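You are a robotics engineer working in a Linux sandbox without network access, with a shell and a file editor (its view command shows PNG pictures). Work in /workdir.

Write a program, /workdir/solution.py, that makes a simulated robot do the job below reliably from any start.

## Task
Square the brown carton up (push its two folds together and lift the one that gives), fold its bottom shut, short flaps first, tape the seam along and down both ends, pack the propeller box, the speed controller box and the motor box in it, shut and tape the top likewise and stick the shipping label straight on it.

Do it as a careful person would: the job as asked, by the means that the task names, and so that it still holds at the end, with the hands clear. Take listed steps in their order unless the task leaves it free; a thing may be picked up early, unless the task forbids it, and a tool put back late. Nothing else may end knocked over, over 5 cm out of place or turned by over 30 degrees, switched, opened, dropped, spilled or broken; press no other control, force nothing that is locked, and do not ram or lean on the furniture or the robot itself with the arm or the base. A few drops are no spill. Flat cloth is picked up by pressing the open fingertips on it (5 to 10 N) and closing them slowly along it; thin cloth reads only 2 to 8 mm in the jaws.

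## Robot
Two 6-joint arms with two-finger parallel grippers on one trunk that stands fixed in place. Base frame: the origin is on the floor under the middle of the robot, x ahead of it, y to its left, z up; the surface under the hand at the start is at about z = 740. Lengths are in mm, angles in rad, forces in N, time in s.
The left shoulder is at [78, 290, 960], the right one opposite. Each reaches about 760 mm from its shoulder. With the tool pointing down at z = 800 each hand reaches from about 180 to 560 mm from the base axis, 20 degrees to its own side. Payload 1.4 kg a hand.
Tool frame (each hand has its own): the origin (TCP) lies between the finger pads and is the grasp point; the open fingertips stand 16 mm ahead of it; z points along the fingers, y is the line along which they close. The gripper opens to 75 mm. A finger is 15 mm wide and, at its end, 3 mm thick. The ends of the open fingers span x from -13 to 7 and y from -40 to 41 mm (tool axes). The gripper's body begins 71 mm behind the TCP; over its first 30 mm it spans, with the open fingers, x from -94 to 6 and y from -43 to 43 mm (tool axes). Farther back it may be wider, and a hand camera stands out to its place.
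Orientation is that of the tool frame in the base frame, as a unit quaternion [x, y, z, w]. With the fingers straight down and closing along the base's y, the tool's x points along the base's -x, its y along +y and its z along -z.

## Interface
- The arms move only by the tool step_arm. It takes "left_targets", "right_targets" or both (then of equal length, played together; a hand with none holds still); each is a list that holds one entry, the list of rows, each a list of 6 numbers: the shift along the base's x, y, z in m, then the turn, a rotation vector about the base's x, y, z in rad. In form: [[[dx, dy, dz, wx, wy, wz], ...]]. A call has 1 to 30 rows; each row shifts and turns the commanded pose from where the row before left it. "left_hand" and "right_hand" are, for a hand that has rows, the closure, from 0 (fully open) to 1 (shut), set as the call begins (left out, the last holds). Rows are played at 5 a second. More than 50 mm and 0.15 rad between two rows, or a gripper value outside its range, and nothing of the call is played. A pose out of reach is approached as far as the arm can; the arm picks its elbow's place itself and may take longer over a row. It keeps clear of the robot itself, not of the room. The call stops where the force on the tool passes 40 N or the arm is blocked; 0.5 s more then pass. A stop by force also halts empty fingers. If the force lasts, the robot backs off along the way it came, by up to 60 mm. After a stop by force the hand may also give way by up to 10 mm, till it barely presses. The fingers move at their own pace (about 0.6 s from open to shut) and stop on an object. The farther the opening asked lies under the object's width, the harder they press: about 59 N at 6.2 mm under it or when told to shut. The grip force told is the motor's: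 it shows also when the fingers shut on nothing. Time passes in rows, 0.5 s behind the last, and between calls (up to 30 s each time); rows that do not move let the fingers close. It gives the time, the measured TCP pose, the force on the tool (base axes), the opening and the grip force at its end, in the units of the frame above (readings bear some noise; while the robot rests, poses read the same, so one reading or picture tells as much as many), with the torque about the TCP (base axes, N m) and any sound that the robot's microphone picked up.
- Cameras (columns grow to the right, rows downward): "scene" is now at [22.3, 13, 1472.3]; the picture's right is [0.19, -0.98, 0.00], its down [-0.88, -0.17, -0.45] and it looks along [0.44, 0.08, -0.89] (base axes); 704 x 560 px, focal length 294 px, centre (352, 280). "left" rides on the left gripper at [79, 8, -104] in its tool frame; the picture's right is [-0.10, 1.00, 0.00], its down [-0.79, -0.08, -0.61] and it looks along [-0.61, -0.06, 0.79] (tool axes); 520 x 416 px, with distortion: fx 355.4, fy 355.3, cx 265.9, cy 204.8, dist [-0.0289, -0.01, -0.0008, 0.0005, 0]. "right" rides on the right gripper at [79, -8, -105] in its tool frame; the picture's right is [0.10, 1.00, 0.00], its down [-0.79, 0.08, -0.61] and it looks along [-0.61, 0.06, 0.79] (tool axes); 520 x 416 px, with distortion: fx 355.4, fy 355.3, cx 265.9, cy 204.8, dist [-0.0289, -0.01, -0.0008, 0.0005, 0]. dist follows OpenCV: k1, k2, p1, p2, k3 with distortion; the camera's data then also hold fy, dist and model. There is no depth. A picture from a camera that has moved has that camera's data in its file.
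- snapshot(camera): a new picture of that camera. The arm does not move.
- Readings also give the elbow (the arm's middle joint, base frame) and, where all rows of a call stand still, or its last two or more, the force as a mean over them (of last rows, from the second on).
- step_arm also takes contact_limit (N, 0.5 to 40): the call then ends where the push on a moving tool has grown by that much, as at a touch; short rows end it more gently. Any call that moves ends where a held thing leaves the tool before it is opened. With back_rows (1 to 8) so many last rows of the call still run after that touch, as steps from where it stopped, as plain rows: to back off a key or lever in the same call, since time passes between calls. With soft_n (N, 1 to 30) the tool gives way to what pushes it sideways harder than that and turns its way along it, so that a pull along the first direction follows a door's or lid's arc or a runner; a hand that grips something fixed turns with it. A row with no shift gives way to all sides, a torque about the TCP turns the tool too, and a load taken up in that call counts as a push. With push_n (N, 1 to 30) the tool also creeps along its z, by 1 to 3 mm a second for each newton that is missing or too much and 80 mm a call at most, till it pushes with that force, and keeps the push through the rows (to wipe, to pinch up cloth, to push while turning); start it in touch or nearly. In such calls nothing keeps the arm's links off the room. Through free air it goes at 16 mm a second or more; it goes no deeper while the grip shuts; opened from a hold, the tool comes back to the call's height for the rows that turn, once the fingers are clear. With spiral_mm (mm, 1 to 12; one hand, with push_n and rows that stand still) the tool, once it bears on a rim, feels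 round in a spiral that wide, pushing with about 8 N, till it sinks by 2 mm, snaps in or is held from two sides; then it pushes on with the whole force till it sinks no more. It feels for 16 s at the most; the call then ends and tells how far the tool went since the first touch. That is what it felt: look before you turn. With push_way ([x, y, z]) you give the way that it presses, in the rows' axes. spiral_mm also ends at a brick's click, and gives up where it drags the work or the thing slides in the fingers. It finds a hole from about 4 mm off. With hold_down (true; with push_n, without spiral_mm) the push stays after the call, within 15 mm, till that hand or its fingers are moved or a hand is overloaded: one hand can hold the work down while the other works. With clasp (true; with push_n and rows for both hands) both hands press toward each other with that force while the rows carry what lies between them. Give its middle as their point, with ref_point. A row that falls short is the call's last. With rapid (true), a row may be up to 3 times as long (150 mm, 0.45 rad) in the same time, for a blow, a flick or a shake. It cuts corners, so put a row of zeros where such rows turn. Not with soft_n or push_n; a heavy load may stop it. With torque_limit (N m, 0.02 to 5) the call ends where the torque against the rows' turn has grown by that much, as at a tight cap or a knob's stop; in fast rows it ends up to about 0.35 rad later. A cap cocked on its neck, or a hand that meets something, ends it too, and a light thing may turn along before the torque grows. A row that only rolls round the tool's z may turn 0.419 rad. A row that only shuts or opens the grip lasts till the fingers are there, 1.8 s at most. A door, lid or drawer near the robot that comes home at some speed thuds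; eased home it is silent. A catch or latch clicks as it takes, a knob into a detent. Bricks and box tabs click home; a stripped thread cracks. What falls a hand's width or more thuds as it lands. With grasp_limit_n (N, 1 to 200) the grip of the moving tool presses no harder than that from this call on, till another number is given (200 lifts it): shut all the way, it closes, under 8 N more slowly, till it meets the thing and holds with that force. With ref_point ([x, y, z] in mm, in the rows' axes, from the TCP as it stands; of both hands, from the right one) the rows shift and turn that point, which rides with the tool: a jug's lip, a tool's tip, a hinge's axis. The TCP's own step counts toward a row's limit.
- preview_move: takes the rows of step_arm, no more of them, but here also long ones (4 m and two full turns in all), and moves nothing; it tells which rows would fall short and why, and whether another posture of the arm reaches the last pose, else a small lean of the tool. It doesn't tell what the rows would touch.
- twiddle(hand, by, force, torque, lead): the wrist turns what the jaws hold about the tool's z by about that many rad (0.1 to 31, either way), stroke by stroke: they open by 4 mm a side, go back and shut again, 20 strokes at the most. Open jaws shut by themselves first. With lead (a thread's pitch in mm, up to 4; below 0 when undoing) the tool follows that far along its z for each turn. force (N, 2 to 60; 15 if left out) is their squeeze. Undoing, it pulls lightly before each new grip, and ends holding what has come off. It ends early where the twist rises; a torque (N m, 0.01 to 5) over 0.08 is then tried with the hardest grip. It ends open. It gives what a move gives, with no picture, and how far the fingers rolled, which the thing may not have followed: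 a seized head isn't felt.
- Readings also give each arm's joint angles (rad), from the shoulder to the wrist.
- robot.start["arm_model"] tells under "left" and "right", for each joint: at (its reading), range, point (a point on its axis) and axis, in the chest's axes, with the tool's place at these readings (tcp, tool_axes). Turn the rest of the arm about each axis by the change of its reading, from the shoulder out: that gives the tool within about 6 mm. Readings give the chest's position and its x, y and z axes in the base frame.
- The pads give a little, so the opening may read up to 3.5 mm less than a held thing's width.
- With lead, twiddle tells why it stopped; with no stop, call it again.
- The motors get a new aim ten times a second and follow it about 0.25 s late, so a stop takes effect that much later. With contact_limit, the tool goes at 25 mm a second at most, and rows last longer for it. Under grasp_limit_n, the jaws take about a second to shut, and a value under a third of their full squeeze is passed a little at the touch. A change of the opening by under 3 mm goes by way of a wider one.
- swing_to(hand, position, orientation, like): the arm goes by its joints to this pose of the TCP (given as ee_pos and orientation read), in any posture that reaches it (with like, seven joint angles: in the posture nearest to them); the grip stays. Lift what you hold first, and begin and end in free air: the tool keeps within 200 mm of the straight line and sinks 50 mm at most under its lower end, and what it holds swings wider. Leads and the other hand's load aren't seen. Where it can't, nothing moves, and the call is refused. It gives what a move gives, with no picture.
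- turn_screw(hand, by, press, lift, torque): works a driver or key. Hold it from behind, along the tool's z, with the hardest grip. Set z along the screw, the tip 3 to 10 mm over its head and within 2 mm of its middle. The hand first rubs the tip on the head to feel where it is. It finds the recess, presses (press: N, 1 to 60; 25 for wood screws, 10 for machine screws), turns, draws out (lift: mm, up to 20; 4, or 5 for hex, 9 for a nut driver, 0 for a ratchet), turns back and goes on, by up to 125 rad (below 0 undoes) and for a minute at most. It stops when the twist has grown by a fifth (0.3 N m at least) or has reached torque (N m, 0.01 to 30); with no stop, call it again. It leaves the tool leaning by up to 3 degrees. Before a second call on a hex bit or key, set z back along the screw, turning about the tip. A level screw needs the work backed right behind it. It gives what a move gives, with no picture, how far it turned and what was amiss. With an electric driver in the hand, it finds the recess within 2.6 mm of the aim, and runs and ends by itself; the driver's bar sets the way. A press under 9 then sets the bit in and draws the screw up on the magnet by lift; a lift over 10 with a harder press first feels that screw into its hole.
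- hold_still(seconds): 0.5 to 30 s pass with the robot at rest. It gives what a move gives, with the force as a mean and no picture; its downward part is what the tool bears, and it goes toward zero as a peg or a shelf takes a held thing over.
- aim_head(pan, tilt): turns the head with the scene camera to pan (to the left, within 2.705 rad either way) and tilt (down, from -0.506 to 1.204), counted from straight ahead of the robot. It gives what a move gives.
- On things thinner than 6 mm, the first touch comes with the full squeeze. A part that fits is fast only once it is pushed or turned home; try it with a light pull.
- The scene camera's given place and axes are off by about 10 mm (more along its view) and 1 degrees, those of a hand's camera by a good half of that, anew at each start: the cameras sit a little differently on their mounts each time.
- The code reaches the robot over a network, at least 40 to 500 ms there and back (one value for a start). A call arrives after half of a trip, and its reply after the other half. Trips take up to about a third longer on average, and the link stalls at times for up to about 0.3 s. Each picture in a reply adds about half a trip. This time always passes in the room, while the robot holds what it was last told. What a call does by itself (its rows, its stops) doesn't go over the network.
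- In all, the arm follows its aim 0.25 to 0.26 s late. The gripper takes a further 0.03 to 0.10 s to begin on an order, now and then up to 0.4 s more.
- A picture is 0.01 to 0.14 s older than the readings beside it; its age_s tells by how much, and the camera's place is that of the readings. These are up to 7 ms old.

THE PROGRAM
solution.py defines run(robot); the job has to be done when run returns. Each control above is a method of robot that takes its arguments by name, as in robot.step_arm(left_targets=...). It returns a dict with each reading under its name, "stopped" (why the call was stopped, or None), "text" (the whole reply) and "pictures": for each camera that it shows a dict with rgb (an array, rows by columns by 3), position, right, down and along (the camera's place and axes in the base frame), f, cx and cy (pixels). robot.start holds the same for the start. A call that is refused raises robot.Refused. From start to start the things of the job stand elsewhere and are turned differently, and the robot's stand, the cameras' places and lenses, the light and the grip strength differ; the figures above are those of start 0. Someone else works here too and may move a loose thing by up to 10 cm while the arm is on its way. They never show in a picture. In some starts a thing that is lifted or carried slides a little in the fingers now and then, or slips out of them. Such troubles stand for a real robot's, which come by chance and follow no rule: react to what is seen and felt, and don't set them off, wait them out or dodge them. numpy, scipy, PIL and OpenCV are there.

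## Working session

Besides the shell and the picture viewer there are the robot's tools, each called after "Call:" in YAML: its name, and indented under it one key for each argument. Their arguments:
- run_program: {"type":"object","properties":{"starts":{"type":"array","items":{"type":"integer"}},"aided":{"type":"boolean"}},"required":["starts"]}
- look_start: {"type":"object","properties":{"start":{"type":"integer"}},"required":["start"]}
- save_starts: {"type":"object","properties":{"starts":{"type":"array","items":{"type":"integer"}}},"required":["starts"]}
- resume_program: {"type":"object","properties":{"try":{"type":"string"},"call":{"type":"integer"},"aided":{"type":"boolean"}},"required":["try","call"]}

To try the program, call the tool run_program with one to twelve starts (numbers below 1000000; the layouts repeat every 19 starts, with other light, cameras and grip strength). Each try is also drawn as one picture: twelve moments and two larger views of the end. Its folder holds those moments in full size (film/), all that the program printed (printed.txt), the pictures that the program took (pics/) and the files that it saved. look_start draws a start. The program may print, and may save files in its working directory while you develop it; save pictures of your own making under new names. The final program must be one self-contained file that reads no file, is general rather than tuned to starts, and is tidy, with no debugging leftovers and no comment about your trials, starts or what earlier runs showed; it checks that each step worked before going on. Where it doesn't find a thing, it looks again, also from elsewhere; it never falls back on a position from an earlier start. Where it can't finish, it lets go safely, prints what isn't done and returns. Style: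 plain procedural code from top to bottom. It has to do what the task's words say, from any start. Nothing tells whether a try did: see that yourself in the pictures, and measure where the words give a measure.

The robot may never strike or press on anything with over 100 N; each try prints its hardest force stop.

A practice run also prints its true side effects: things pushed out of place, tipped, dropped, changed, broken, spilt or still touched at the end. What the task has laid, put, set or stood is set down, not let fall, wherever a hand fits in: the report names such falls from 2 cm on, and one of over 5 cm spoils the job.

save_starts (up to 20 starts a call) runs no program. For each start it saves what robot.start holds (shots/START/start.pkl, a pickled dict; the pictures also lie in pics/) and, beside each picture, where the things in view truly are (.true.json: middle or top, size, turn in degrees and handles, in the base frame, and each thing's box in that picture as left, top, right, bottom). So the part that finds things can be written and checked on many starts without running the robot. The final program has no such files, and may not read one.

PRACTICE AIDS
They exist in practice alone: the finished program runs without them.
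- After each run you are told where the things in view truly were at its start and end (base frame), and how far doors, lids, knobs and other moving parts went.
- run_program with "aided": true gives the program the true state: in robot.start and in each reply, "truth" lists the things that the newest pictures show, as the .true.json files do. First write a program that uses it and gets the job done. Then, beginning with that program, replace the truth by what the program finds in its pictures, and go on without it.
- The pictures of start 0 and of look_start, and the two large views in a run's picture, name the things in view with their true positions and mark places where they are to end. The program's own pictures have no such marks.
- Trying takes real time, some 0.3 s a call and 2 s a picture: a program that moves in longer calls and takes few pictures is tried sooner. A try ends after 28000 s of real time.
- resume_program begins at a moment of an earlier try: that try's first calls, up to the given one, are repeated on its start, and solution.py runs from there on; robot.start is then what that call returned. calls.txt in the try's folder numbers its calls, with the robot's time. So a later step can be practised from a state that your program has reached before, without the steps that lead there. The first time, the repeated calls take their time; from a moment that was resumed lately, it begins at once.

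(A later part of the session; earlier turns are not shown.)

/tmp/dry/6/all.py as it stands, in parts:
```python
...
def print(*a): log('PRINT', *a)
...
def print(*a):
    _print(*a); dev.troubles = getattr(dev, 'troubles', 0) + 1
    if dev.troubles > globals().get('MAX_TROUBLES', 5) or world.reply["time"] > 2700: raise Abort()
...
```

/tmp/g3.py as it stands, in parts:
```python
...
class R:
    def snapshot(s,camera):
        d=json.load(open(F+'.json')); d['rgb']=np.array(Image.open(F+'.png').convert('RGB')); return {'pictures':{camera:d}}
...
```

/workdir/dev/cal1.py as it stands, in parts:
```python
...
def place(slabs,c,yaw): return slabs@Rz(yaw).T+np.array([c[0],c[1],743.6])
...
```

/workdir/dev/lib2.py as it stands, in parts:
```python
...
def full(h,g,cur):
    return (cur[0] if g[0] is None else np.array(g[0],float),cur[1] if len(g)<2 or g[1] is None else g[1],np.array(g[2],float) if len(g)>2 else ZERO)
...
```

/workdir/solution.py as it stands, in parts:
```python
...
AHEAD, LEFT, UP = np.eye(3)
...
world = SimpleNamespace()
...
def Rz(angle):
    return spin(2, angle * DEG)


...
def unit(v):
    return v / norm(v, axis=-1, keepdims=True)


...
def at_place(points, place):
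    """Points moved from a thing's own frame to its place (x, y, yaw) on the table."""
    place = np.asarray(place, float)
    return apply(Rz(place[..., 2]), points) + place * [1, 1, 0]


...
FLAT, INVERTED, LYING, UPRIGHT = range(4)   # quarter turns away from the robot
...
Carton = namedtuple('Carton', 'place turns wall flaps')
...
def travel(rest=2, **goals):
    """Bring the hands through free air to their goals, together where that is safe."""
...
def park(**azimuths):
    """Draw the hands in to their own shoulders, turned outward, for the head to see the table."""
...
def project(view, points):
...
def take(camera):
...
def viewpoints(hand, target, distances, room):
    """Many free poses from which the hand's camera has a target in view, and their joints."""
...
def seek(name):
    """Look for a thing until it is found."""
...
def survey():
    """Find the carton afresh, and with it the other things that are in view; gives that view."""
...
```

View /tmp/m.png

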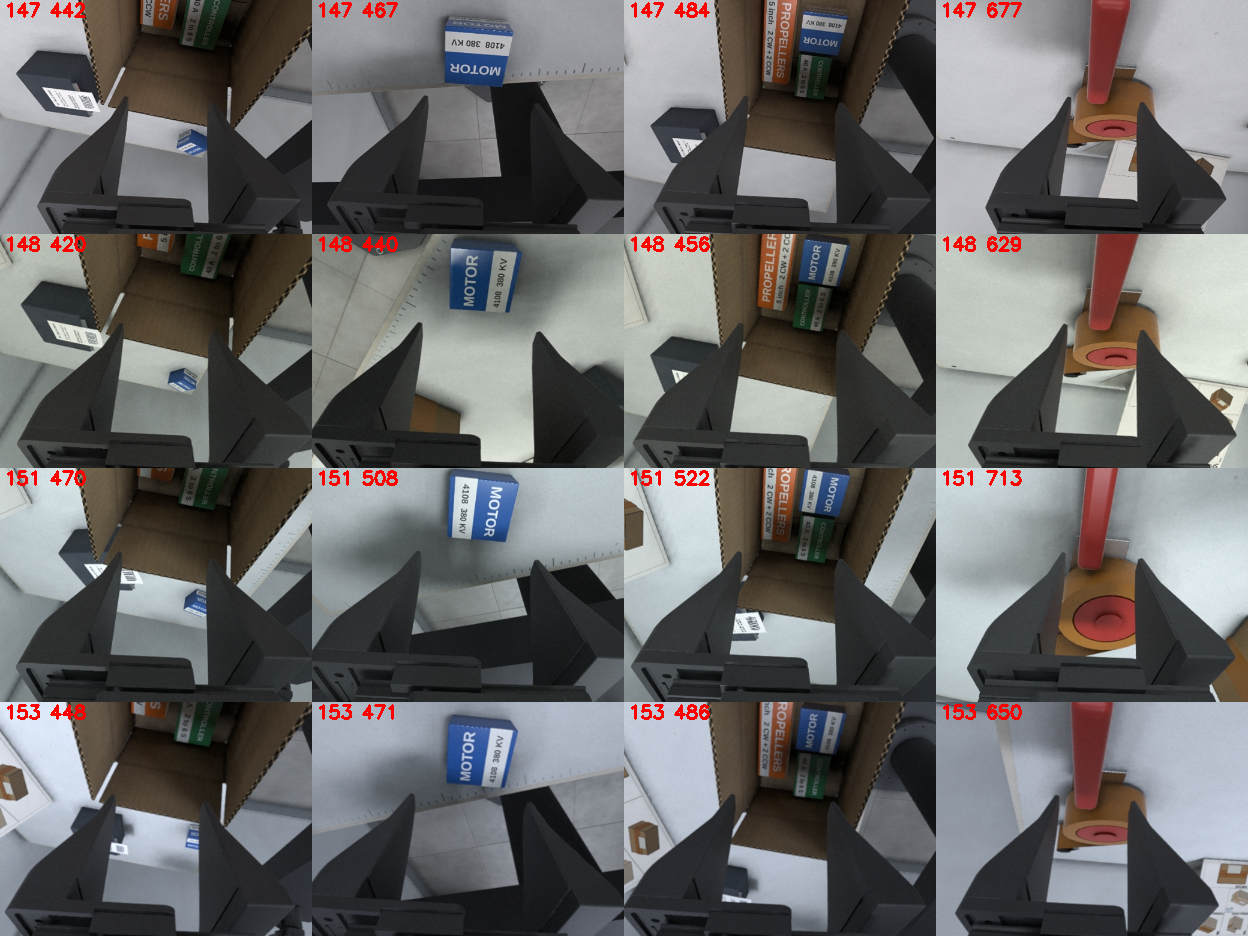

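View /workdir/runs/072_start145/film.png

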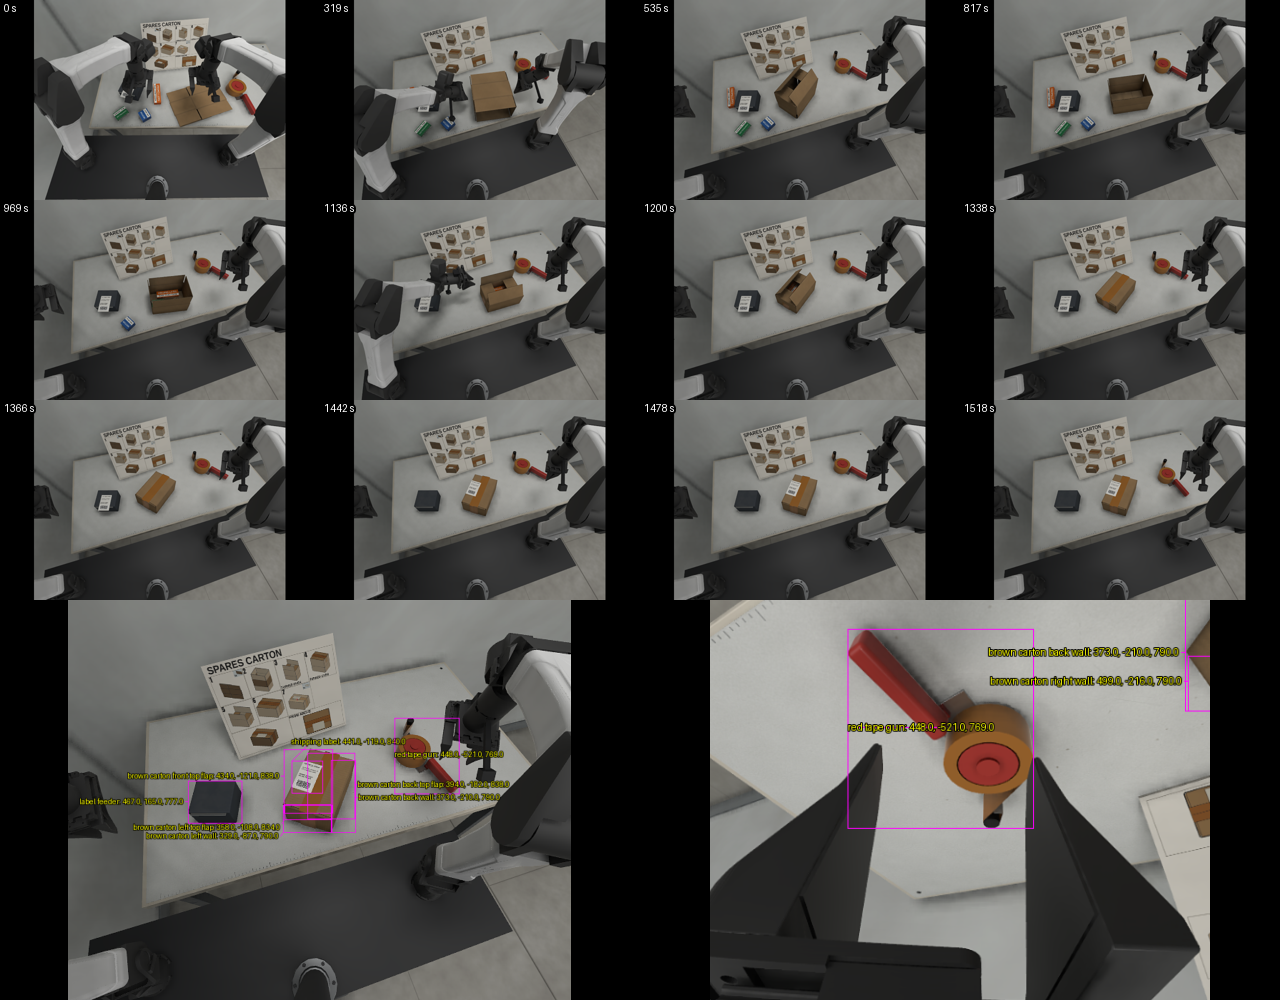

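```bash
cd /workdir; cat > /tmp/m4.py <<'E'
import cv2,glob,numpy as np
B=[]
for d in sorted(glob.glob('/workdir/runs/072_start*')):
    im=cv2.imread(d+'/film.png'); c=cv2.resize(im[600:850,960:1210],None,fx=1.25,fy=1.25); cv2.putText(c,d[-3:],(4,300),0,.6,(0,0,255),2); B.append(c)
cv2.imwrite('/tmp/m.png',np.vstack([np.hstack(B[i:i+4]) for i in range(0,len(B),4)]))
E
python3 /tmp/m4.py
```

```text
(no output)
```

View /tmp/m.png

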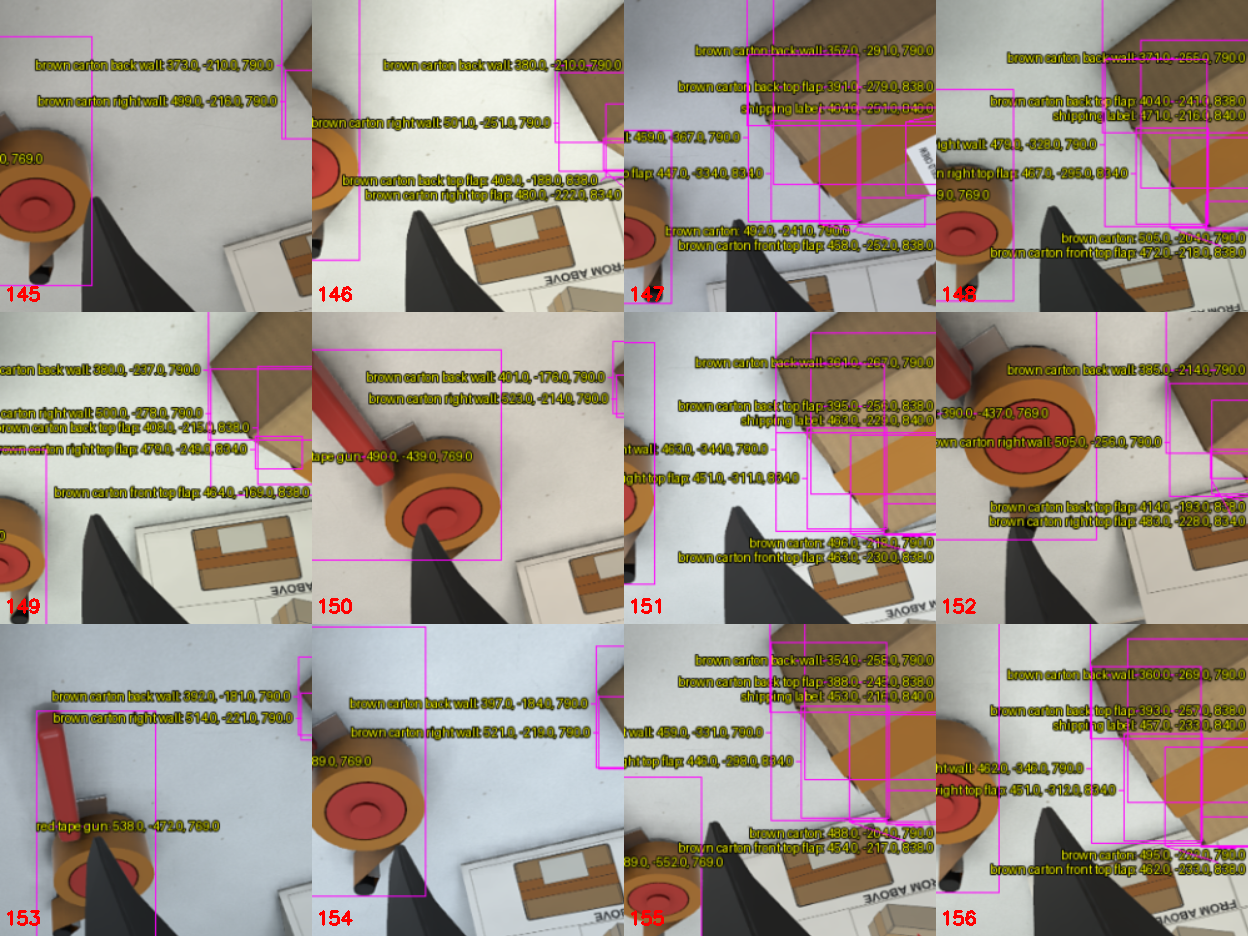

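```bash
cd /workdir; cat dev/insp.py; cat dev/b.sh; sed -n 1,200p src/e_vision.py | grep -n "def " ; sed -n '/^def spread_views/,/^def /p' src/e_vision.py; sed -n '/^def take/,/^def /p' src/e_vision.py; for s in 145 147 150 154; do tail -2 runs/072_start$s/calls.txt; done
```

```text
def inspect():
    try:
        c = world.carton
        for hand, s in (('right', -1), ('left', 1)):
            target = at_place(np.array([0, s * 108., 790]), c.place); n = Rz(c.place[2]) @ (s * LEFT)
            goals, q = viewpoints(hand, target, (230, 380), 35)
            if not goals: continue
            g = max(goals, key=lambda g: unit(g.p + g.R @ world.arms[hand].mount[0] - target) @ n)
            travel(rest=4, **{hand: g}); v = take(hand); u = project(v, target).astype(int)
            cv2.imwrite('end_%s.png' % hand, v.rgb[max(u[1] - 110, 0):u[1] + 110, max(u[0] - 110, 0):u[0] + 110, ::-1]); park()
    except Trouble as t: log('inspect', t)
STEPS = list(STEPS) + [('inspect', inspect)]
MAX_TROUBLES = 7
#!/bin/bash
# b.sh STOP [extra.py] : dev build that stops before step STOP
echo "STOP = ${1:-99}" > /tmp/stop.py; /workdir/dev/build.sh /tmp/stop.py dev/x2.py $2
14:def place_view(view, errors):
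25:def project(view, points):
35:def on_plane(view, pixel, z):
41:def paint(mask, corners, value=1):
46:def silhouette(view, solids):
53:def table_colour(rgb, cast=None):
61:def prepare(view):
77:def take(camera):
94:def shows(view, colour):
99:def evidence(view, colour, alike=(), covers=()):
107:def blobs(view, marks, z, count=3):
117:def scorer(view, marks, around, reach, size=220):
124:    def score(solids, holes=()):
133:def climb(score, x, steps, halvings=5):
150:def outline(view, solids, spacing):
173:def card_edges(view, solids, reach):
192:def edge_misses(edges, solids):
198:def softened(misses, scale=0.7):
def spread_views(hand, target, count):
    """Poses that view a target with the arm in postures as unlike as can be, in a short tour."""
    for farthest in (400, 470, 540):
        goals, q = viewpoints(hand, target, (290, farthest), 45)
        if len(goals) > 2 * count:
            break
    if len(goals) <= count:
        return goals
    q = q * [1.5, 1.5, 1.5, 1, 1, 0.5]
    chosen = [norm(q - q.mean(0), axis=1).argmin()]
    while len(chosen) < count:
        chosen.append(norm(q[:, None] - q[chosen], axis=2).min(1).argmax())
    tour = [chosen.pop(0)]
    while chosen:
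        tour.append(chosen.pop(np.abs(q[chosen] - q[tour[-1]])[:, 3:].sum(1).argmin()))
    return [goals[i] for i in tour]


def open_tips(view, errors):
def take(camera):
    picture = world.robot.snapshot(camera=camera)['pictures'][camera]
    view = SimpleNamespace(
        camera=camera, rgb=picture['rgb'], read_p=np.array(picture['position'], float),
        read_R=np.array([picture[key] for key in ('right', 'down', 'along')], float).T,
        f=np.array([picture['f'], picture.get('fy', picture['f'])]),
        centre=np.array([picture['cx'], picture['cy']]), dist=picture.get('dist', np.zeros(4))[:4],
        arms={hand: spheres_now(hand) for hand in HANDS})
    if camera == 'scene':
        return prepare(place_view(view, world.head_errors))
    arm = world.arms[camera]
    R = view.read_R @ arm.mount[1].T
    view.q = inverse_chain(camera, view.read_p - R @ arm.mount[0], R)[0] - BACKLASH * arm.drift
    view.load = joint_load(camera, view.q, arm.goal)
    return prepare(place_view(view, arm.errors))


def shows(view, colour):
643 1517.0 s swing_to
644 1517.8 s swing_to
662 1598.6 s swing_to
663 1599.4 s swing_to
694 1828.5 s swing_to
695 1829.6 s swing_to
675 1606.2 s swing_to
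676 1607.0 s swing_to
```

```bash
cd /workdir; cat > /tmp/look.py <<'E'


def run(robot):
    first = dict(robot.start, pictures={c: robot.snapshot(camera=c)['pictures'][c] for c in ('scene', 'left', 'right')})
    class R:
        Refused = robot.Refused
        start = first
        def __getattr__(s, n): return getattr(robot, n)
    start(R()); world.shunned, world.last_resort = [], False
    world.carton = None
    for name in ('tape gun', 'leaflet'): seek(name)
    world.places['label feeder'] = np.array([575., 125, 0])
    world.carton = Carton(np.array([465., -140, 41]), UPRIGHT, 90.0, np.full(8, 90.0))
    survey(); c = world.carton; print(c)
    for hand, s in (('right', -1), ('left', 1)):
        target = at_place(np.array([0, s * 108., 790]), c.place); n = Rz(c.place[2]) @ (s * LEFT)
        goals, q = viewpoints(hand, target, (230, 380), 35)
        if not goals: continue
        g = max(goals, key=lambda g: unit(g.p + g.R @ world.arms[hand].mount[0] - target) @ n)
        travel(rest=4, **{hand: g}); v = take(hand); u = project(v, target).astype(int)
        cv2.imwrite('end_%s.png' % hand, v.rgb[max(u[1] - 110, 0):u[1] + 110, max(u[0] - 110, 0):u[0] + 110, ::-1]); park()
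E
cat dev/final_v2.py /tmp/look.py > solution.py; python3 -m py_compile solution.py
```

```text
(no output)
```

Call:
resume_program:
  try: "072_start154"
  call: 676

```text
start 154: the program ran to its end; ended at 1626 s after 13 calls; force stops 0; side effects: none; picture: runs/073_start154/film.png
truly, at the start (base frame, mm): brown carton middle [440.0, -151.0, 742.0], turned -90.0 degrees; propeller box middle [415.0, 105.0, 754.0], turned -93.0 degrees; brown carton inside top [398.0, -151.0, 813.0], turned -90.0 degrees; speed controller box middle [299.0, 194.0, 753.0], turned 64.0 degrees; motor box middle [341.0, 30.0, 761.0], turned -88.0 degrees; shipping label middle [518.0, 100.0, 815.0], turned -90.0 degrees; brown carton left bottom flap middle [360.0, -116.0, 748.0], turned to 0.0 degrees (shut 90.0, open 0.0); brown carton front bottom flap middle [356.0, -151.0, 742.0], turned to 0.0 degrees (shut 90.0, open 0.0); brown carton left wall middle [440.0, -116.0, 748.0], turned to 2.0 degrees (shut 90.0, open 0.0); brown carton back bottom flap middle [356.0, -291.0, 751.0], turned to 0.0 degrees (shut 90.0, open 0.0); brown carton back wall middle [440.0, -291.0, 751.0], turned to 178.0 degrees (shut 90.0, open 0.0); brown carton left top flap middle [520.0, -116.0, 748.0], turned to 0.0 degrees (shut 90.0, open 0.0); brown carton front top flap middle [524.0, -151.0, 742.0], turned to 0.0 degrees (shut 90.0, open 0.0); brown carton back top flap middle [524.0, -291.0, 751.0], turned to 0.0 degrees (shut 90.0, open 0.0); label feeder middle [551.0, 100.0, 777.0], turned -90.0 degrees; red tape gun middle [439.0, -491.0, 769.0], turned 10.0 degrees
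truly, at the end (base frame, mm): brown carton middle [507.0, -90.0, 790.0], turned -50.0 degrees; shipping label middle [476.0, -112.0, 840.0], turned -140.0 degrees; red tape gun middle [442.0, -489.0, 769.0], turned 10.0 degrees; brown carton back wall middle [397.0, -184.0, 790.0], turned to 90.5 degrees (shut 90.0, open 0.0); brown carton back top flap middle [425.0, -161.0, 838.0], turned to 90.0 degrees (shut 90.0, open 0.0); brown carton right wall middle [521.0, -219.0, 790.0], turned to 89.5 degrees (shut 90.0, open 0.0); label feeder middle [551.0, 100.0, 777.0], turned -90.0 degrees; brown carton left top flap middle [406.0, -82.0, 834.0], turned to 89.9 degrees (shut 90.0, open 0.0); brown carton front top flap middle [479.0, -113.0, 838.0], turned to 90.2 degrees (shut 90.0, open 0.0); brown carton left wall middle [383.0, -55.0, 790.0], turned to 89.5 degrees (shut 90.0, open 0.0)
truly, parts that move: brown carton left bottom flap turns from 90 (shut) to 0 (open) degrees: 0 at the start, 0 to 148.7 on the way, 89.7 at the end; brown carton front bottom flap turns from 90 (shut) to 0 (open) degrees: 0 at the start, 0 to 90.4 on the way, 90 at the end; brown carton left wall turns from 90 (shut) to 0 (open) degrees: 2 at the start, 2 to 135 on the way, 89.5 at the end; brown carton back bottom flap turns from 90 (shut) to 0 (open) degrees: 0 at the start, 0 to 90.1 on the way, 90 at the end; brown carton back wall turns from 90 (shut) to 0 (open) degrees: 178 at the start, 45 to 178 on the way, 90.5 at the end; brown carton left top flap turns from 90 (shut) to 0 (open) degrees: 0 at the start, -1.5 to 145 on the way, 89.9 at the end; brown carton front top flap turns from 90 (shut) to 0 (open) degrees: 0 at the start, -0.2 to 90.3 on the way, 90.2 at the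 end; brown carton back top flap turns from 90 (shut) to 0 (open) degrees: 0 at the start, -0.7 to 90.4 on the way, 90 at the end
Carton(place=array([ 447.61237633, -137.79810462,   39.68652409]), turns=3, wall=np.float64(89.94763205079173), flaps=array([90.        , 90.        , 89.61221801, 89.92801926, 89.4990284 ,
       90.00455298, 89.41843549, 90.        ]))
```

```bash
cd /workdir; cp dev/final_v2.py solution.py; cmp solution.py runs/072_start145/solution.py && echo same; python3 - <<'E'
import cv2,numpy as np
ims=[cv2.imread('/workdir/runs/073_start154/end_%s.png'%h) for h in ('right','left')]
cv2.imwrite('/tmp/m.png',np.hstack([cv2.resize(i,(550,550),interpolation=cv2.INTER_CUBIC) for i in ims if i is not None]))
E
```

```text
same
```

View /tmp/m.png

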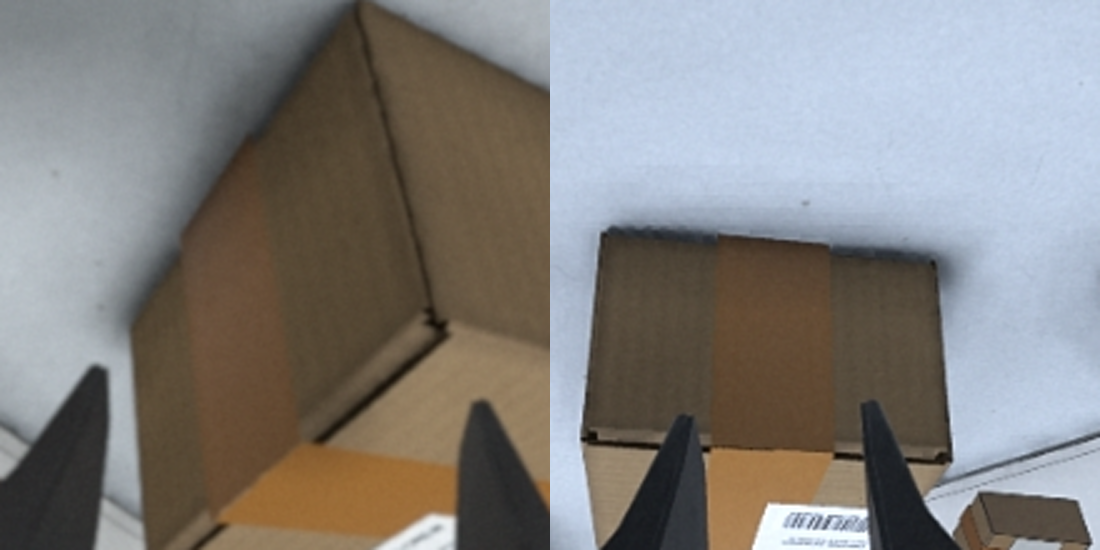

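```bash
cd /workdir; sed -n '/-- seeing\|-- vision\|^def place_view/,/^# -* looking/p' solution.py | head -430; grep -n "^# ---" solution.py
```

```text
# ------------------------------------------------------------------ seeing

# The ranges of hue, saturation and brightness; the table's brightness is 1.
COLOURS = {'card': ((25, 45), (.2, .85), (.08, 2)), 'tape': ((22, 38), (.54, 1), (.15, 2)),
           'red': ((-14, 11), (.33, 1), (.15, 2)), 'orange': ((11, 26), (.28, 1), (.2, 2)),
           'green': ((120, 170), (.22, 1), (.12, 2)), 'blue': ((198, 235), (.28, 1), (.27, 2)),
           'slate': ((190, 250), (.04, .36), (.08, .66)), 'dark': ((-60, 300), (0, .4), (0, .4)),
           'light': ((-60, 300), (0, .16), (.45, 3)), 'drawn': ((20, 48), (.11, .85), (.08, 2))}
HEAD_ERRORS = np.r_[8, 8, 12, [DEG] * 3]


def place_view(view, errors):
    """Give a view its camera's true position and axes, from the errors of its arm or head."""
    if view.camera == 'scene':
        view.p, view.R = view.read_p + errors[:3], view.read_R @ rotmat(errors[3:])
    else:
        p, R = true_pose(view.camera, view.q, view.load, errors)
        mount_p, mount_R = world.arms[view.camera].mount
        view.p, view.R = p + R @ (mount_p + errors[12:15]), R @ rotmat(errors[15:18]) @ mount_R
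    return view


def project(view, points):
    local = (points - view.p) @ view.R
    xy = local[..., :2] / np.maximum(local[..., 2:], 20)
    k1, k2, p1, p2 = view.dist
    r2 = np.minimum((xy ** 2).sum(-1, keepdims=True), 2)
    near = np.clip(xy, -1.5, 1.5)
    skew = 2 * near * (near @ [[p2], [p1]]) + r2 * [p2, p1]
    return (xy * (1 + k1 * r2 + k2 * r2 ** 2) + skew) * view.f + view.centre


def on_plane(view, pixel, z):
    """Where the ray through a pixel meets a height, lens distortion aside."""
    ray = view.R @ np.r_[(pixel - view.centre) / view.f, 1]
    return view.p + ray * (z - view.p[2]) / min(ray[2], -0.05)


def paint(mask, corners, value=1):
    hull = cv2.convexHull((16 * corners).astype(np.int32))
    cv2.fillConvexPoly(mask, hull, value, shift=4)


def silhouette(view, solids):
    mask = np.zeros(view.rgb.shape[:2], np.uint8)
    for solid in solids:
        paint(mask, project(view, solid))
    return mask > 0


def table_colour(rgb, cast=None):
    """The colour of the grey table in a picture; the robot's black parts show the cast if it is not known."""
    pixels = rgb[::4, ::4].reshape(-1, 3) + 1.0
    plain = pixels / (np.percentile(pixels, 6, axis=0) if cast is None else cast)
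    grey = pixels[np.ptp(plain, axis=1) <= 0.2 * plain.max(1)]
    return np.median(grey[grey.sum(1) >= np.percentile(grey.sum(1), 65)], 0)


def prepare(view):
    """Balance a view's colours on the table and mark what the robot and the glare of its lamp hide."""
    view.image = (view.rgb / table_colour(view.rgb, world.casts[view.camera])).astype(np.float32)
    view.hsv = cv2.cvtColor(cv2.GaussianBlur(view.image, (0, 0), 0.6), cv2.COLOR_RGB2HSV)
    view.hsv[..., 0] = (view.hsv[..., 0] + 60) % 360 - 60
    hidden = silhouette(view, FIXTURES[:1] + 8 * AHEAD if view.camera == 'scene' else []).astype(np.uint8)
    for hand, spheres in view.arms.items():
        for sphere in spheres[:17] if hand == view.camera else spheres:
            if (sphere[:3] - view.p) @ view.R[:, 2] > sphere[3] + 25:
                across = np.linalg.svd((sphere[:3] - view.p)[None])[2][1:]
                paint(hidden, project(view, sphere[:3] + disc(ZERO, sphere[3], [0])[:, :2] @ across))
    view.hidden = hidden > 0
    view.glare = silhouette(view, [] if view.camera == 'scene' else [disc(view.p, 25, [view.p[2] - 100])])
    return view


def take(camera):
    picture = world.robot.snapshot(camera=camera)['pictures'][camera]
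    view = SimpleNamespace(
        camera=camera, rgb=picture['rgb'], read_p=np.array(picture['position'], float),
        read_R=np.array([picture[key] for key in ('right', 'down', 'along')], float).T,
        f=np.array([picture['f'], picture.get('fy', picture['f'])]),
        centre=np.array([picture['cx'], picture['cy']]), dist=picture.get('dist', np.zeros(4))[:4],
        arms={hand: spheres_now(hand) for hand in HANDS})
    if camera == 'scene':
        return prepare(place_view(view, world.head_errors))
    arm = world.arms[camera]
    R = view.read_R @ arm.mount[1].T
    view.q = inverse_chain(camera, view.read_p - R @ arm.mount[0], R)[0] - BACKLASH * arm.drift
    view.load = joint_load(camera, view.q, arm.goal)
    return prepare(place_view(view, arm.errors))


def shows(view, colour):
    low, high = np.array(COLOURS[colour]).T
    return ((view.hsv >= low) & (view.hsv <= high)).all(-1)


def evidence(view, colour, alike=(), covers=()):
    """For each pixel 1 where it has the colour, -1 where it has not, and 0 where there is doubt."""
    found = shows(view, colour)
    doubt = np.where(found, silhouette(view, alike),
                     view.hidden | view.glare | shows(view, 'dark') | silhouette(view, covers))
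    return np.where(doubt, 0, np.where(found, 1, -1)).astype(np.float32)


def blobs(view, marks, z, count=3):
    """The middles of the largest patches of evidence, as places at a height."""
    mask = cv2.morphologyEx((marks == 1).astype(np.uint8), cv2.MORPH_OPEN, np.ones((2, 2)))
    _, _, stats, middles = cv2.connectedComponentsWithStats(mask)
    order = 1 + np.argsort(-stats[1:, 4])
    places = [(on_plane(view, middles[i], z), on_plane(view, middles[i], TABLE + 60))
              for i in order if stats[i, 4] > 20]
    return [p[:2] for p, low in places if 150 < low[0] < 950 and -950 < low[1] < 520][:count]


def scorer(view, marks, around, reach, size=220):
    """A function that sums the evidence under solids, less their holes, near some points."""
    uv = project(view, (around.reshape(-1, 1, 3) + reach * (2 * CUBE - 1) * [1, 1, 0]).reshape(-1, 3))
    low, high = np.maximum(uv.min(0), 0), np.minimum(uv.max(0), marks.shape[::-1])
    scale = size / max(*(high - low), 10)
    patch = cv2.warpAffine(cv2.GaussianBlur(marks, (0, 0), 0.8), scale * np.c_[np.eye(2), -low], (size, size))

    def score(solids, holes=()):
        mask = np.zeros((size, size), np.uint8)
        for value, parts in ((1, solids), (0, holes)):
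            for part in parts:
                paint(mask, (project(view, part) - low) * scale, value)
        return float(cv2.mean(patch, mask)[0] * cv2.countNonZero(mask)) / scale ** 2
    return score


def climb(score, x, steps, halvings=5):
    """The nearest peak of a score, by a pattern search."""
    x, steps = np.array(x, float), np.diag(np.array(steps, float))
    best = score(x)
    for _ in range(halvings):
        for _ in range(12):
            before = best
            for step in np.vstack([steps, -steps]):
                value = score(x + step)
                if value > best:
                    best, x = value, x + step
            if best == before:
                break
        steps /= 2
    return x, best


def outline(view, solids, spacing):
    """Points along the silhouette of boxes: their box, its corners' weights and outward normals."""
    index, weights, normals = [], [], []
    corners = project(view, solids)
    for i, uv in enumerate(corners):
        hull = cv2.convexHull(uv.astype(np.float32), returnPoints=False)[:, 0]
        for a, b in zip(hull, np.roll(hull, 1)):
            run = uv[b] - uv[a]
            count = int(min(norm(run), 700) / spacing)
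            t = (np.arange(count)[:, None] + 0.5) / max(count, 1)
            index += [i] * count
            weights += list((1 - t) * np.eye(8)[a] + t * np.eye(8)[b])
            normals += [unit(run[::-1] * [-1, 1])] * count
    index, weights, normals = np.array(index, int), np.reshape(weights, (-1, 8)), np.reshape(normals, (-1, 2))
    uv = project(view, (weights[:, None] @ solids[index])[:, 0])
    covered = silhouette(view, solids)
    keep = ((uv > 6) & (uv < np.array(covered.shape[::-1]) - 7)).all(1)
    for distance in (2, 3.5, 6):
        x, y = np.round((uv + distance * normals) * keep[:, None]).astype(int).T
        keep &= ~covered[y, x] & ~view.hidden[y, x]
    return index[keep], weights[keep], normals[keep], uv[keep]


def card_edges(view, solids, reach):
    """Where the card really meets a light background along the outline of the boxes."""
    index, weights, normals, uv = outline(view, solids, 4 if view.camera == 'scene' else 8)
    t = np.arange(-reach - 4, reach + 4.1, 0.5)
    at = np.vstack([uv, [0, 0]])[:, None] + t[:, None] * np.vstack([normals, [0, 0]])[:, None]   # never empty
    layers = np.dstack([view.image[..., 2], shows(view, 'card'), shows(view, 'light')]).astype(np.float32)
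    profiles = cv2.blur(cv2.remap(layers, at.astype(np.float32), None, cv2.INTER_LINEAR), (3, 1))
    blue, card, light = np.moveaxis(profiles[:-1], -1, 0)
    rise = blue[:, 9:-7] - blue[:, 7:-9]
    fits = (np.maximum(card[:, :-16], card[:, 3:-13]) > 0.6) & (light[:, 14:-2] > 0.6)
    score = rise * fits * (1 - 0.5 * np.abs(t[8:-8]) / reach)
    row, k = np.arange(len(uv)), 1 + score[:, 1:-1].argmax(1)
    a, b, c = (rise[row, k + d] for d in (-1, 0, 1))
    offset = t[8 + k] + 0.5 * np.clip(0.5 * (a - c) / np.minimum(a - 2 * b + c, -1e-6), -1, 1)
    good = score[row, k] > 0.05
    return SimpleNamespace(view=view, index=index[good], weights=weights[good], normals=normals[good],
                           uv=(uv + offset[:, None] * normals)[good], sought=len(uv))


def edge_misses(edges, solids):
    """By how many pixels the boxes' outline misses each edge point."""
    points = (edges.weights[:, None] @ solids[edges.index])[:, 0]
    return ((project(edges.view, points) - edges.uv) * edges.normals).sum(1)


def softened(misses, scale=0.7):
    """Residuals in which gross misses count for little."""
    return np.sign(misses) * scale * np.sqrt(np.log1p((misses / scale) ** 2))


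def viewpoints(hand, target, distances, room):
    """Many free poses from which the hand's camera has a target in view, and their joints."""
    random = np.random.default_rng(0)
    count = 1500
    R = (Rz(random.uniform(-180, 180, count)) @ Ry(-75 * random.uniform(0, 1, count))
         @ Rz(random.uniform(-180, 180, count)) @ DOWN)
    sight = R @ unit(np.array([-0.42, 0, 0.9]))
    p = target - sight * random.uniform(*distances, (count, 1)) - R @ world.arms[hand].mount[0]
    q, margin = inverse_chain(hand, p, R)
    good = np.flatnonzero((margin > 0.2) & (sight[:, 2] < -0.55))
    spheres = arm_spheres(hand, q[good], 75)
    good = good[(clearance(spheres, np.concatenate([obstacles(), TABLE_TOP])) > room)
                & (sphere_gap(spheres, spheres_now(OTHER[hand])) > 60)]
    return [Goal(p[i], R[i], jaws=75.0) for i in good], q[good]


def spread_views(hand, target, count):
    """Poses that view a target with the arm in postures as unlike as can be, in a short tour."""
    for farthest in (400, 470, 540):
        goals, q = viewpoints(hand, target, (290, farthest), 45)
        if len(goals) > 2 * count:
            break
    if len(goals) <= count:
        return goals
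    q = q * [1.5, 1.5, 1.5, 1, 1, 0.5]
    chosen = [norm(q - q.mean(0), axis=1).argmin()]
    while len(chosen) < count:
        chosen.append(norm(q[:, None] - q[chosen], axis=2).min(1).argmax())
    tour = [chosen.pop(0)]
    while chosen:
        tour.append(chosen.pop(np.abs(q[chosen] - q[tour[-1]])[:, 3:].sum(1).argmin()))
    return [goals[i] for i in tour]


def open_tips(view, errors):
    """Where the ends of the open fingers should lie in their own camera's picture."""
    p, R = true_pose(view.camera, view.q, view.load, errors)
    return project(view, p + grid([3.45], (39.65, -39.65), [16]) @ R.T)


def seen_tips(views):
    """Where those ends do lie: they stay dark in all of a hand's pictures."""
    bright = np.percentile([view.image.max(2) for view in views], 75, axis=0).astype(np.float32)
    tips = []
    for middle in open_tips(views[0], world.arms[views[0].camera].errors):
        dark = cv2.resize(cv2.getRectSubPix(bright, (121, 161), tuple(middle)), None, fx=4, fy=4) < 0.5
        labels = cv2.connectedComponents(dark.astype(np.uint8))[1]
        y, x = np.nonzero(labels == np.bincount(labels[-1], dark[-1]).argmax())
        top = y < y.min() + 20
        tips.append(middle + (np.array([x[top].mean(), y[top].mean()]) + 0.5) / 4 - [60.5, 80.5])
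    return np.array(tips)


def fit_errors(views):
    """The errors of both arms and of the head with which all views show one and the same carton."""
    shape = carton_slabs(world.carton._replace(place=ZERO))
    spread = np.r_[ARM_ERRORS, ARM_ERRORS, HEAD_ERRORS, 100, 100, 100]

    def assume(x):
        errors = dict(zip((*HANDS, 'scene', 'carton'), np.split(x * spread, (24, 48, 54))))
        for view in views:
            place_view(view, errors[view.camera])
        return errors, at_place(shape, world.carton.place + errors['carton'])

    def residuals(x):
        errors, solids = assume(x)
        misses = np.concatenate([edge_misses(found, solids) for found in edges])
        tips_off = np.ravel([open_tips(own[hand][0], errors[hand]) - tips[hand] for hand in HANDS])
        return np.r_[x, 0.4 * softened(misses, reach / 2), 1.2 * softened(tips_off, 2 * reach)]

    own = {hand: [view for view in views if view.camera == hand] for hand in HANDS}
    tips = {hand: seen_tips(own[hand]) for hand in HANDS}
    edges, x = [], np.zeros(57)
    for view in views:
        score = scorer(view, evidence(view, 'card'), assume(x)[1], 100)
        shift = climb(lambda d: score(at_place(shape, world.carton.place + d[:3]) + d[3] * UP),
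                      np.zeros(4), (16, 16, 4, 8))[0]
        edges.append(card_edges(view, at_place(shape, world.carton.place + shift[:3]) + shift[3] * UP, 10))
    for reach in (8, 4, 2):
        x = least_squares(residuals, x, max_nfev=8).x
        errors, solids = assume(x)
        edges = [card_edges(view, solids, reach + 1) for view in views]
    return errors, [np.abs(edge_misses(found, solids)) for found in edges]


# ------------------------------------------------------------------ finding the things

def looks_of(name):
    """A thing's colour, its parts of that colour, its white parts, and how it may be turned."""
    if name in BOXES:
        length, width, height = BOXES[name]
        xs, ys, top = (-length / 2, length / 2), (-width / 2, width / 2), TABLE + height
        parts = [block(xs, (-0.1 * width, ys[1]), [top]), block(xs, ys, (top - height / 4, top))]
        parts += [block([x], ys, (TABLE, top)) for x in xs]
        stripe = block(xs, (-0.43 * width, -0.1 * width), [top])
        return BOX_COLOURS[name], parts, [stripe], range(-180, 180, 15)
    if name == 'tape gun':
        hub = disc((39, 9), 36, [GUN_HEIGHT + 24])
        handle = block((-152, -22), (-26.5, -6.5), (GUN_HEIGHT - 14, GUN_HEIGHT + 15))
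        return 'red', [hub, handle], [], range(-180, 180, 12)
    if name == 'label feeder':
        return 'slate', [FEEDER], [LABEL], range(-75, 76, 15)
    return 'drawn', DRAWINGS, [], range(-40, 41, 8)


def brown_things(without):
    """The things of the carton's colour, as boxes."""
    solids = list(carton_slabs(world.carton)) if world.carton and without != 'carton' else []
    for name, parts in (('tape gun', GUN_SOLIDS[1:] + GUN_HEIGHT * UP), ('leaflet', np.array(DRAWINGS))):
        if name in world.places and name != without:
            solids += list(at_place(parts, world.places[name]))
    return solids


def without_print(view, layer):
    size = 5 if view.camera == 'scene' else 9
    return cv2.morphologyEx(layer, cv2.MORPH_CLOSE, np.ones((size, size)))


def whiteness(view):
    """Evidence for white paper, which is brighter than the table around it."""
    level = (np.clip(view.image.max(2), 0, 2) * 127).astype(np.uint8)
    around = cv2.medianBlur(level, 61 if view.camera == 'scene' else 181) / 127
    white = without_print(view, view.image.min(2)) > 1.08 * around
    return np.where(view.hidden | view.glare, 0, np.where(white, 1, -1)).astype(np.float32)


def find(view, name, near=None, least=0.35):
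    """Where a thing is in a view, or None if it is not seen well enough; in doubt it has stayed near."""
    colour, parts, whites, yaws = looks_of(name)
    distance = np.inf if near is None or view.camera == 'scene' else norm(np.r_[near[:2], TABLE] - view.p)
    covers = [slab for slab in (carton_slabs(world.carton) if world.carton else ())
              if norm(slab.mean(0) - view.p) < distance - 30]
    marks = evidence(view, colour, brown_things(name) if colour == 'drawn' else (), covers)
    white = np.maximum(whiteness(view), -0.3) if whites else 0 * marks
    if name in BOXES:
        marks = without_print(view, marks)
    if name == 'label feeder':   # much else is dark, but has no label on it
        marks = np.maximum(marks, 1.5 * shows(view, 'dark') - 0.7, dtype=np.float32) * ~view.hidden
        white = np.where(without_print(view, view.image.min(2)) > 0.8, 1, -3.0)
        white[view.hidden] = -3 if near is None else 0

    def laid(place):
        return [at_place(part, place) for part in parts], [at_place(part, place) for part in whites]

    def area(place):
        solids, holes = laid(place)
        size = scorer(view, np.maximum(marks, ~view.glare), np.vstack(solids), 12)
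        return size(solids, holes) + 0.25 * size(holes)

    def doubt(place):
        leeway = 45 if view.camera == 'scene' else 0
        return pull and pull * np.clip((norm(place[:2] - near[:2]) - leeway) / 25, 0, 1)

    def is_credible(place):
        if near is None:   # a first sight has to be of the whole thing
            return (np.abs(project(view, np.vstack(sum(laid(place), []))) - view.centre) < view.centre).all()
        return name != 'label feeder' or norm(place[:2] - near[:2]) < 130

    def fit(starts, reach, steps):
        around = np.vstack([at_place(np.vstack(parts), place) for place in starts])
        coloured, blank = scorer(view, marks, around, reach), scorer(view, white, around, reach)

        def score(place):
            solids, holes = laid(place)
            return coloured(solids, holes) + (0.5 * blank(holes) if whites else 0) - doubt(place)
        return [climb(score, start, steps, 4) for start in sorted(starts, key=score)[-4:]]

    anchors, count = [part.mean(0) for part in parts], 4 if colour in ('slate', 'drawn') else 2
    pull = 0 if near is None else 0.18 * area(near)
    fits = [] if near is None else fit([near], 60, (12, 12, 6))
    for patches in zip(*[blobs(view, marks, anchor[2], count) for anchor in anchors]):
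        fits += fit([np.r_[middle - (Rz(yaw) @ anchor)[:2], yaw]
                     for middle, anchor in zip(patches, anchors) for yaw in yaws], 30, (6, 6, 6))
    fits = [found for found in fits if is_credible(found[0])]
    if not fits:
        return None
    place, score = fit([max(fits, key=lambda found: found[1])[0]], 12, (2, 2, 1))[0]
    score += doubt(place)
    return np.r_[place[:2], wrap(place[2])] if score > max(least * area(place), 30) else None


def shift_carton(view, marks, belief):
    """The carton moved, with its shape as believed, to where it best fits a view; and its score."""
    shape = carton_slabs(belief._replace(place=ZERO))
    starts = [belief.place]
    for middle in blobs(view, marks, shape[..., 2].mean(), 1):
        starts += [np.r_[middle, belief.place[2] + turn] for turn in range(-45, 46, 15)]
    patch = scorer(view, marks, np.vstack([at_place(shape, start) for start in starts]), 60, 300)

    def score(place):
        return patch(at_place(shape, place)) - 0.1 * norm(place - belief.place)
    fits = [climb(score, start, (12, 12, 6), 4) for start in (belief.place, max(starts, key=score))]
    place, best = max(fits, key=lambda found: found[1])
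    return belief._replace(place=place), best


def find_carton(view, beliefs):
    """The carton's place and shape in a view, from the shapes that it may have; or None."""
    marks = evidence(view, 'card', brown_things('carton'))
    belief = max((shift_carton(view, marks, belief) for belief in beliefs), key=lambda found: found[1])[0]
    half_open = np.abs(belief.flaps - 45) < 38
    spread = np.r_[30, 30, 15, 10 if belief.wall > 4 else 0.3, np.where(half_open, 10, 2)]
    patch = scorer(view, marks, carton_slabs(belief), 40)

    def shaped(x):
        x = x * spread
        return Carton(belief.place + x[:3], belief.turns, belief.wall + x[3], belief.flaps + x[4:])

    x, score = climb(lambda x: patch(carton_slabs(shaped(x))) - 4 * x @ x, np.zeros(12),
                     [0.15] * 3 + [1] * 9, 3)
    for reach in (4, 2):
        edges = card_edges(view, carton_slabs(shaped(x)), reach)
        x = least_squares(lambda x: np.r_[x, 0.7 * softened(edge_misses(edges, carton_slabs(shaped(x))))],
                          x, max_nfev=8).x
    area = silhouette(view, carton_slabs(shaped(x))).sum()
    return shaped(x) if score > 0.4 * area and len(edges.uv) > 15 else None


# ------------------------------------------------------------------ looking
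30:# ------------------------------------------------------------------ geometry
135:# ------------------------------------------------------------------ the things
242:# ------------------------------------------------------------------ the arms
419:# ------------------------------------------------------------------ moving
675:# ------------------------------------------------------------------ seeing
960:# ------------------------------------------------------------------ finding the things
1094:# ------------------------------------------------------------------ looking
1189:# ------------------------------------------------------------------ planning
1300:# ------------------------------------------------------------------ picking and putting
1555:# ------------------------------------------------------------------ moving the carton
1770:# ------------------------------------------------------------------ squaring
1863:# ------------------------------------------------------------------ folding the flaps
1967:# ------------------------------------------------------------------ taping
2156:# ------------------------------------------------------------------ packing
2248:# ------------------------------------------------------------------ labelling
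2389:# ------------------------------------------------------------------ the job
```

```bash
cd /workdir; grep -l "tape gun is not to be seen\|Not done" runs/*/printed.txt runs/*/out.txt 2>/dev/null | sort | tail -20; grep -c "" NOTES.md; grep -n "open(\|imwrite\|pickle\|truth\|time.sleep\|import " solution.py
```

```text
runs/056_start48/out.txt
runs/060_start101/printed.txt
runs/060_start108/printed.txt
49
7:import re
8:from collections import namedtuple
9:from types import SimpleNamespace
11:import cv2
12:import numpy as np
13:from numpy.linalg import norm
14:from scipy.optimize import least_squares
15:from scipy.spatial.transform import Rotation
```

```bash
cd /workdir; cmp solution.py runs/072_start156/solution.py && echo "tested version in place"; for d in runs/*; do [ -f $d/log.pkl ] || [ -f $d/out.txt ] || echo $d; done | grep -v "072_\|060_" | tr '\n' ' '; echo; for s in 101 108; do echo $s; cut -c1-150 runs/060_start$s/printed.txt | uniq -c | head -6; done; for s in 145 150 151 154; do echo $s; cat runs/072_start$s/printed.txt | cut -c1-120; done
```

```text
tested version in place
runs/002_start0 runs/065_start124 runs/073_start154 
101
      1 pack the boxes: stopped in row 3 (left hand): the force on the tool passed its limit at 47 N (the readings are from after the stop); the commanded pos
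      3 pack the boxes: stopped in row 3 (left hand): the force on the tool passed its limit at 48 N (the readings are from after the stop); the commanded pos
      2 pack the boxes: stopped in row 3 (left hand): the force on the tool passed its limit at 46 N (the readings are from after the stop); the commanded pos
      2 pack the boxes: stopped in row 3 (left hand): the force on the tool passed its limit at 47 N (the readings are from after the stop); the commanded pos
      1 Not done: pack the boxes, fold the short top flaps, fold the long top flaps, tape the top, take the label, lay the label on the top, press the label d
108
      3 pack the boxes: the right hand could not follow its way
      5 pack the boxes: the right arm has no free way
      1 Not done: pack the boxes, fold the short top flaps, fold the long top flaps, tape the top, take the label, lay the label on the top, press the label d
      1 The hands are not drawn back: the right arm has no free way
145
take the label: stopped in row 6 (left hand): the held thing left the tool; the commanded pose is now the measured one
lay the label on the top: the carton has moved
150
tape the bottom: the fingers do not get round the tape gun
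tape the bottom: the fingers do not get round the tape gun
put the tape gun back: the tape gun is not in the hand
put the tape gun back: stopped in row 1 (right hand): the held thing left the tool; the commanded pose is now the measur
151
pack the boxes: the fingers do not get round the motor box
154
tape the top: the fingers do not get round the tape gun
```

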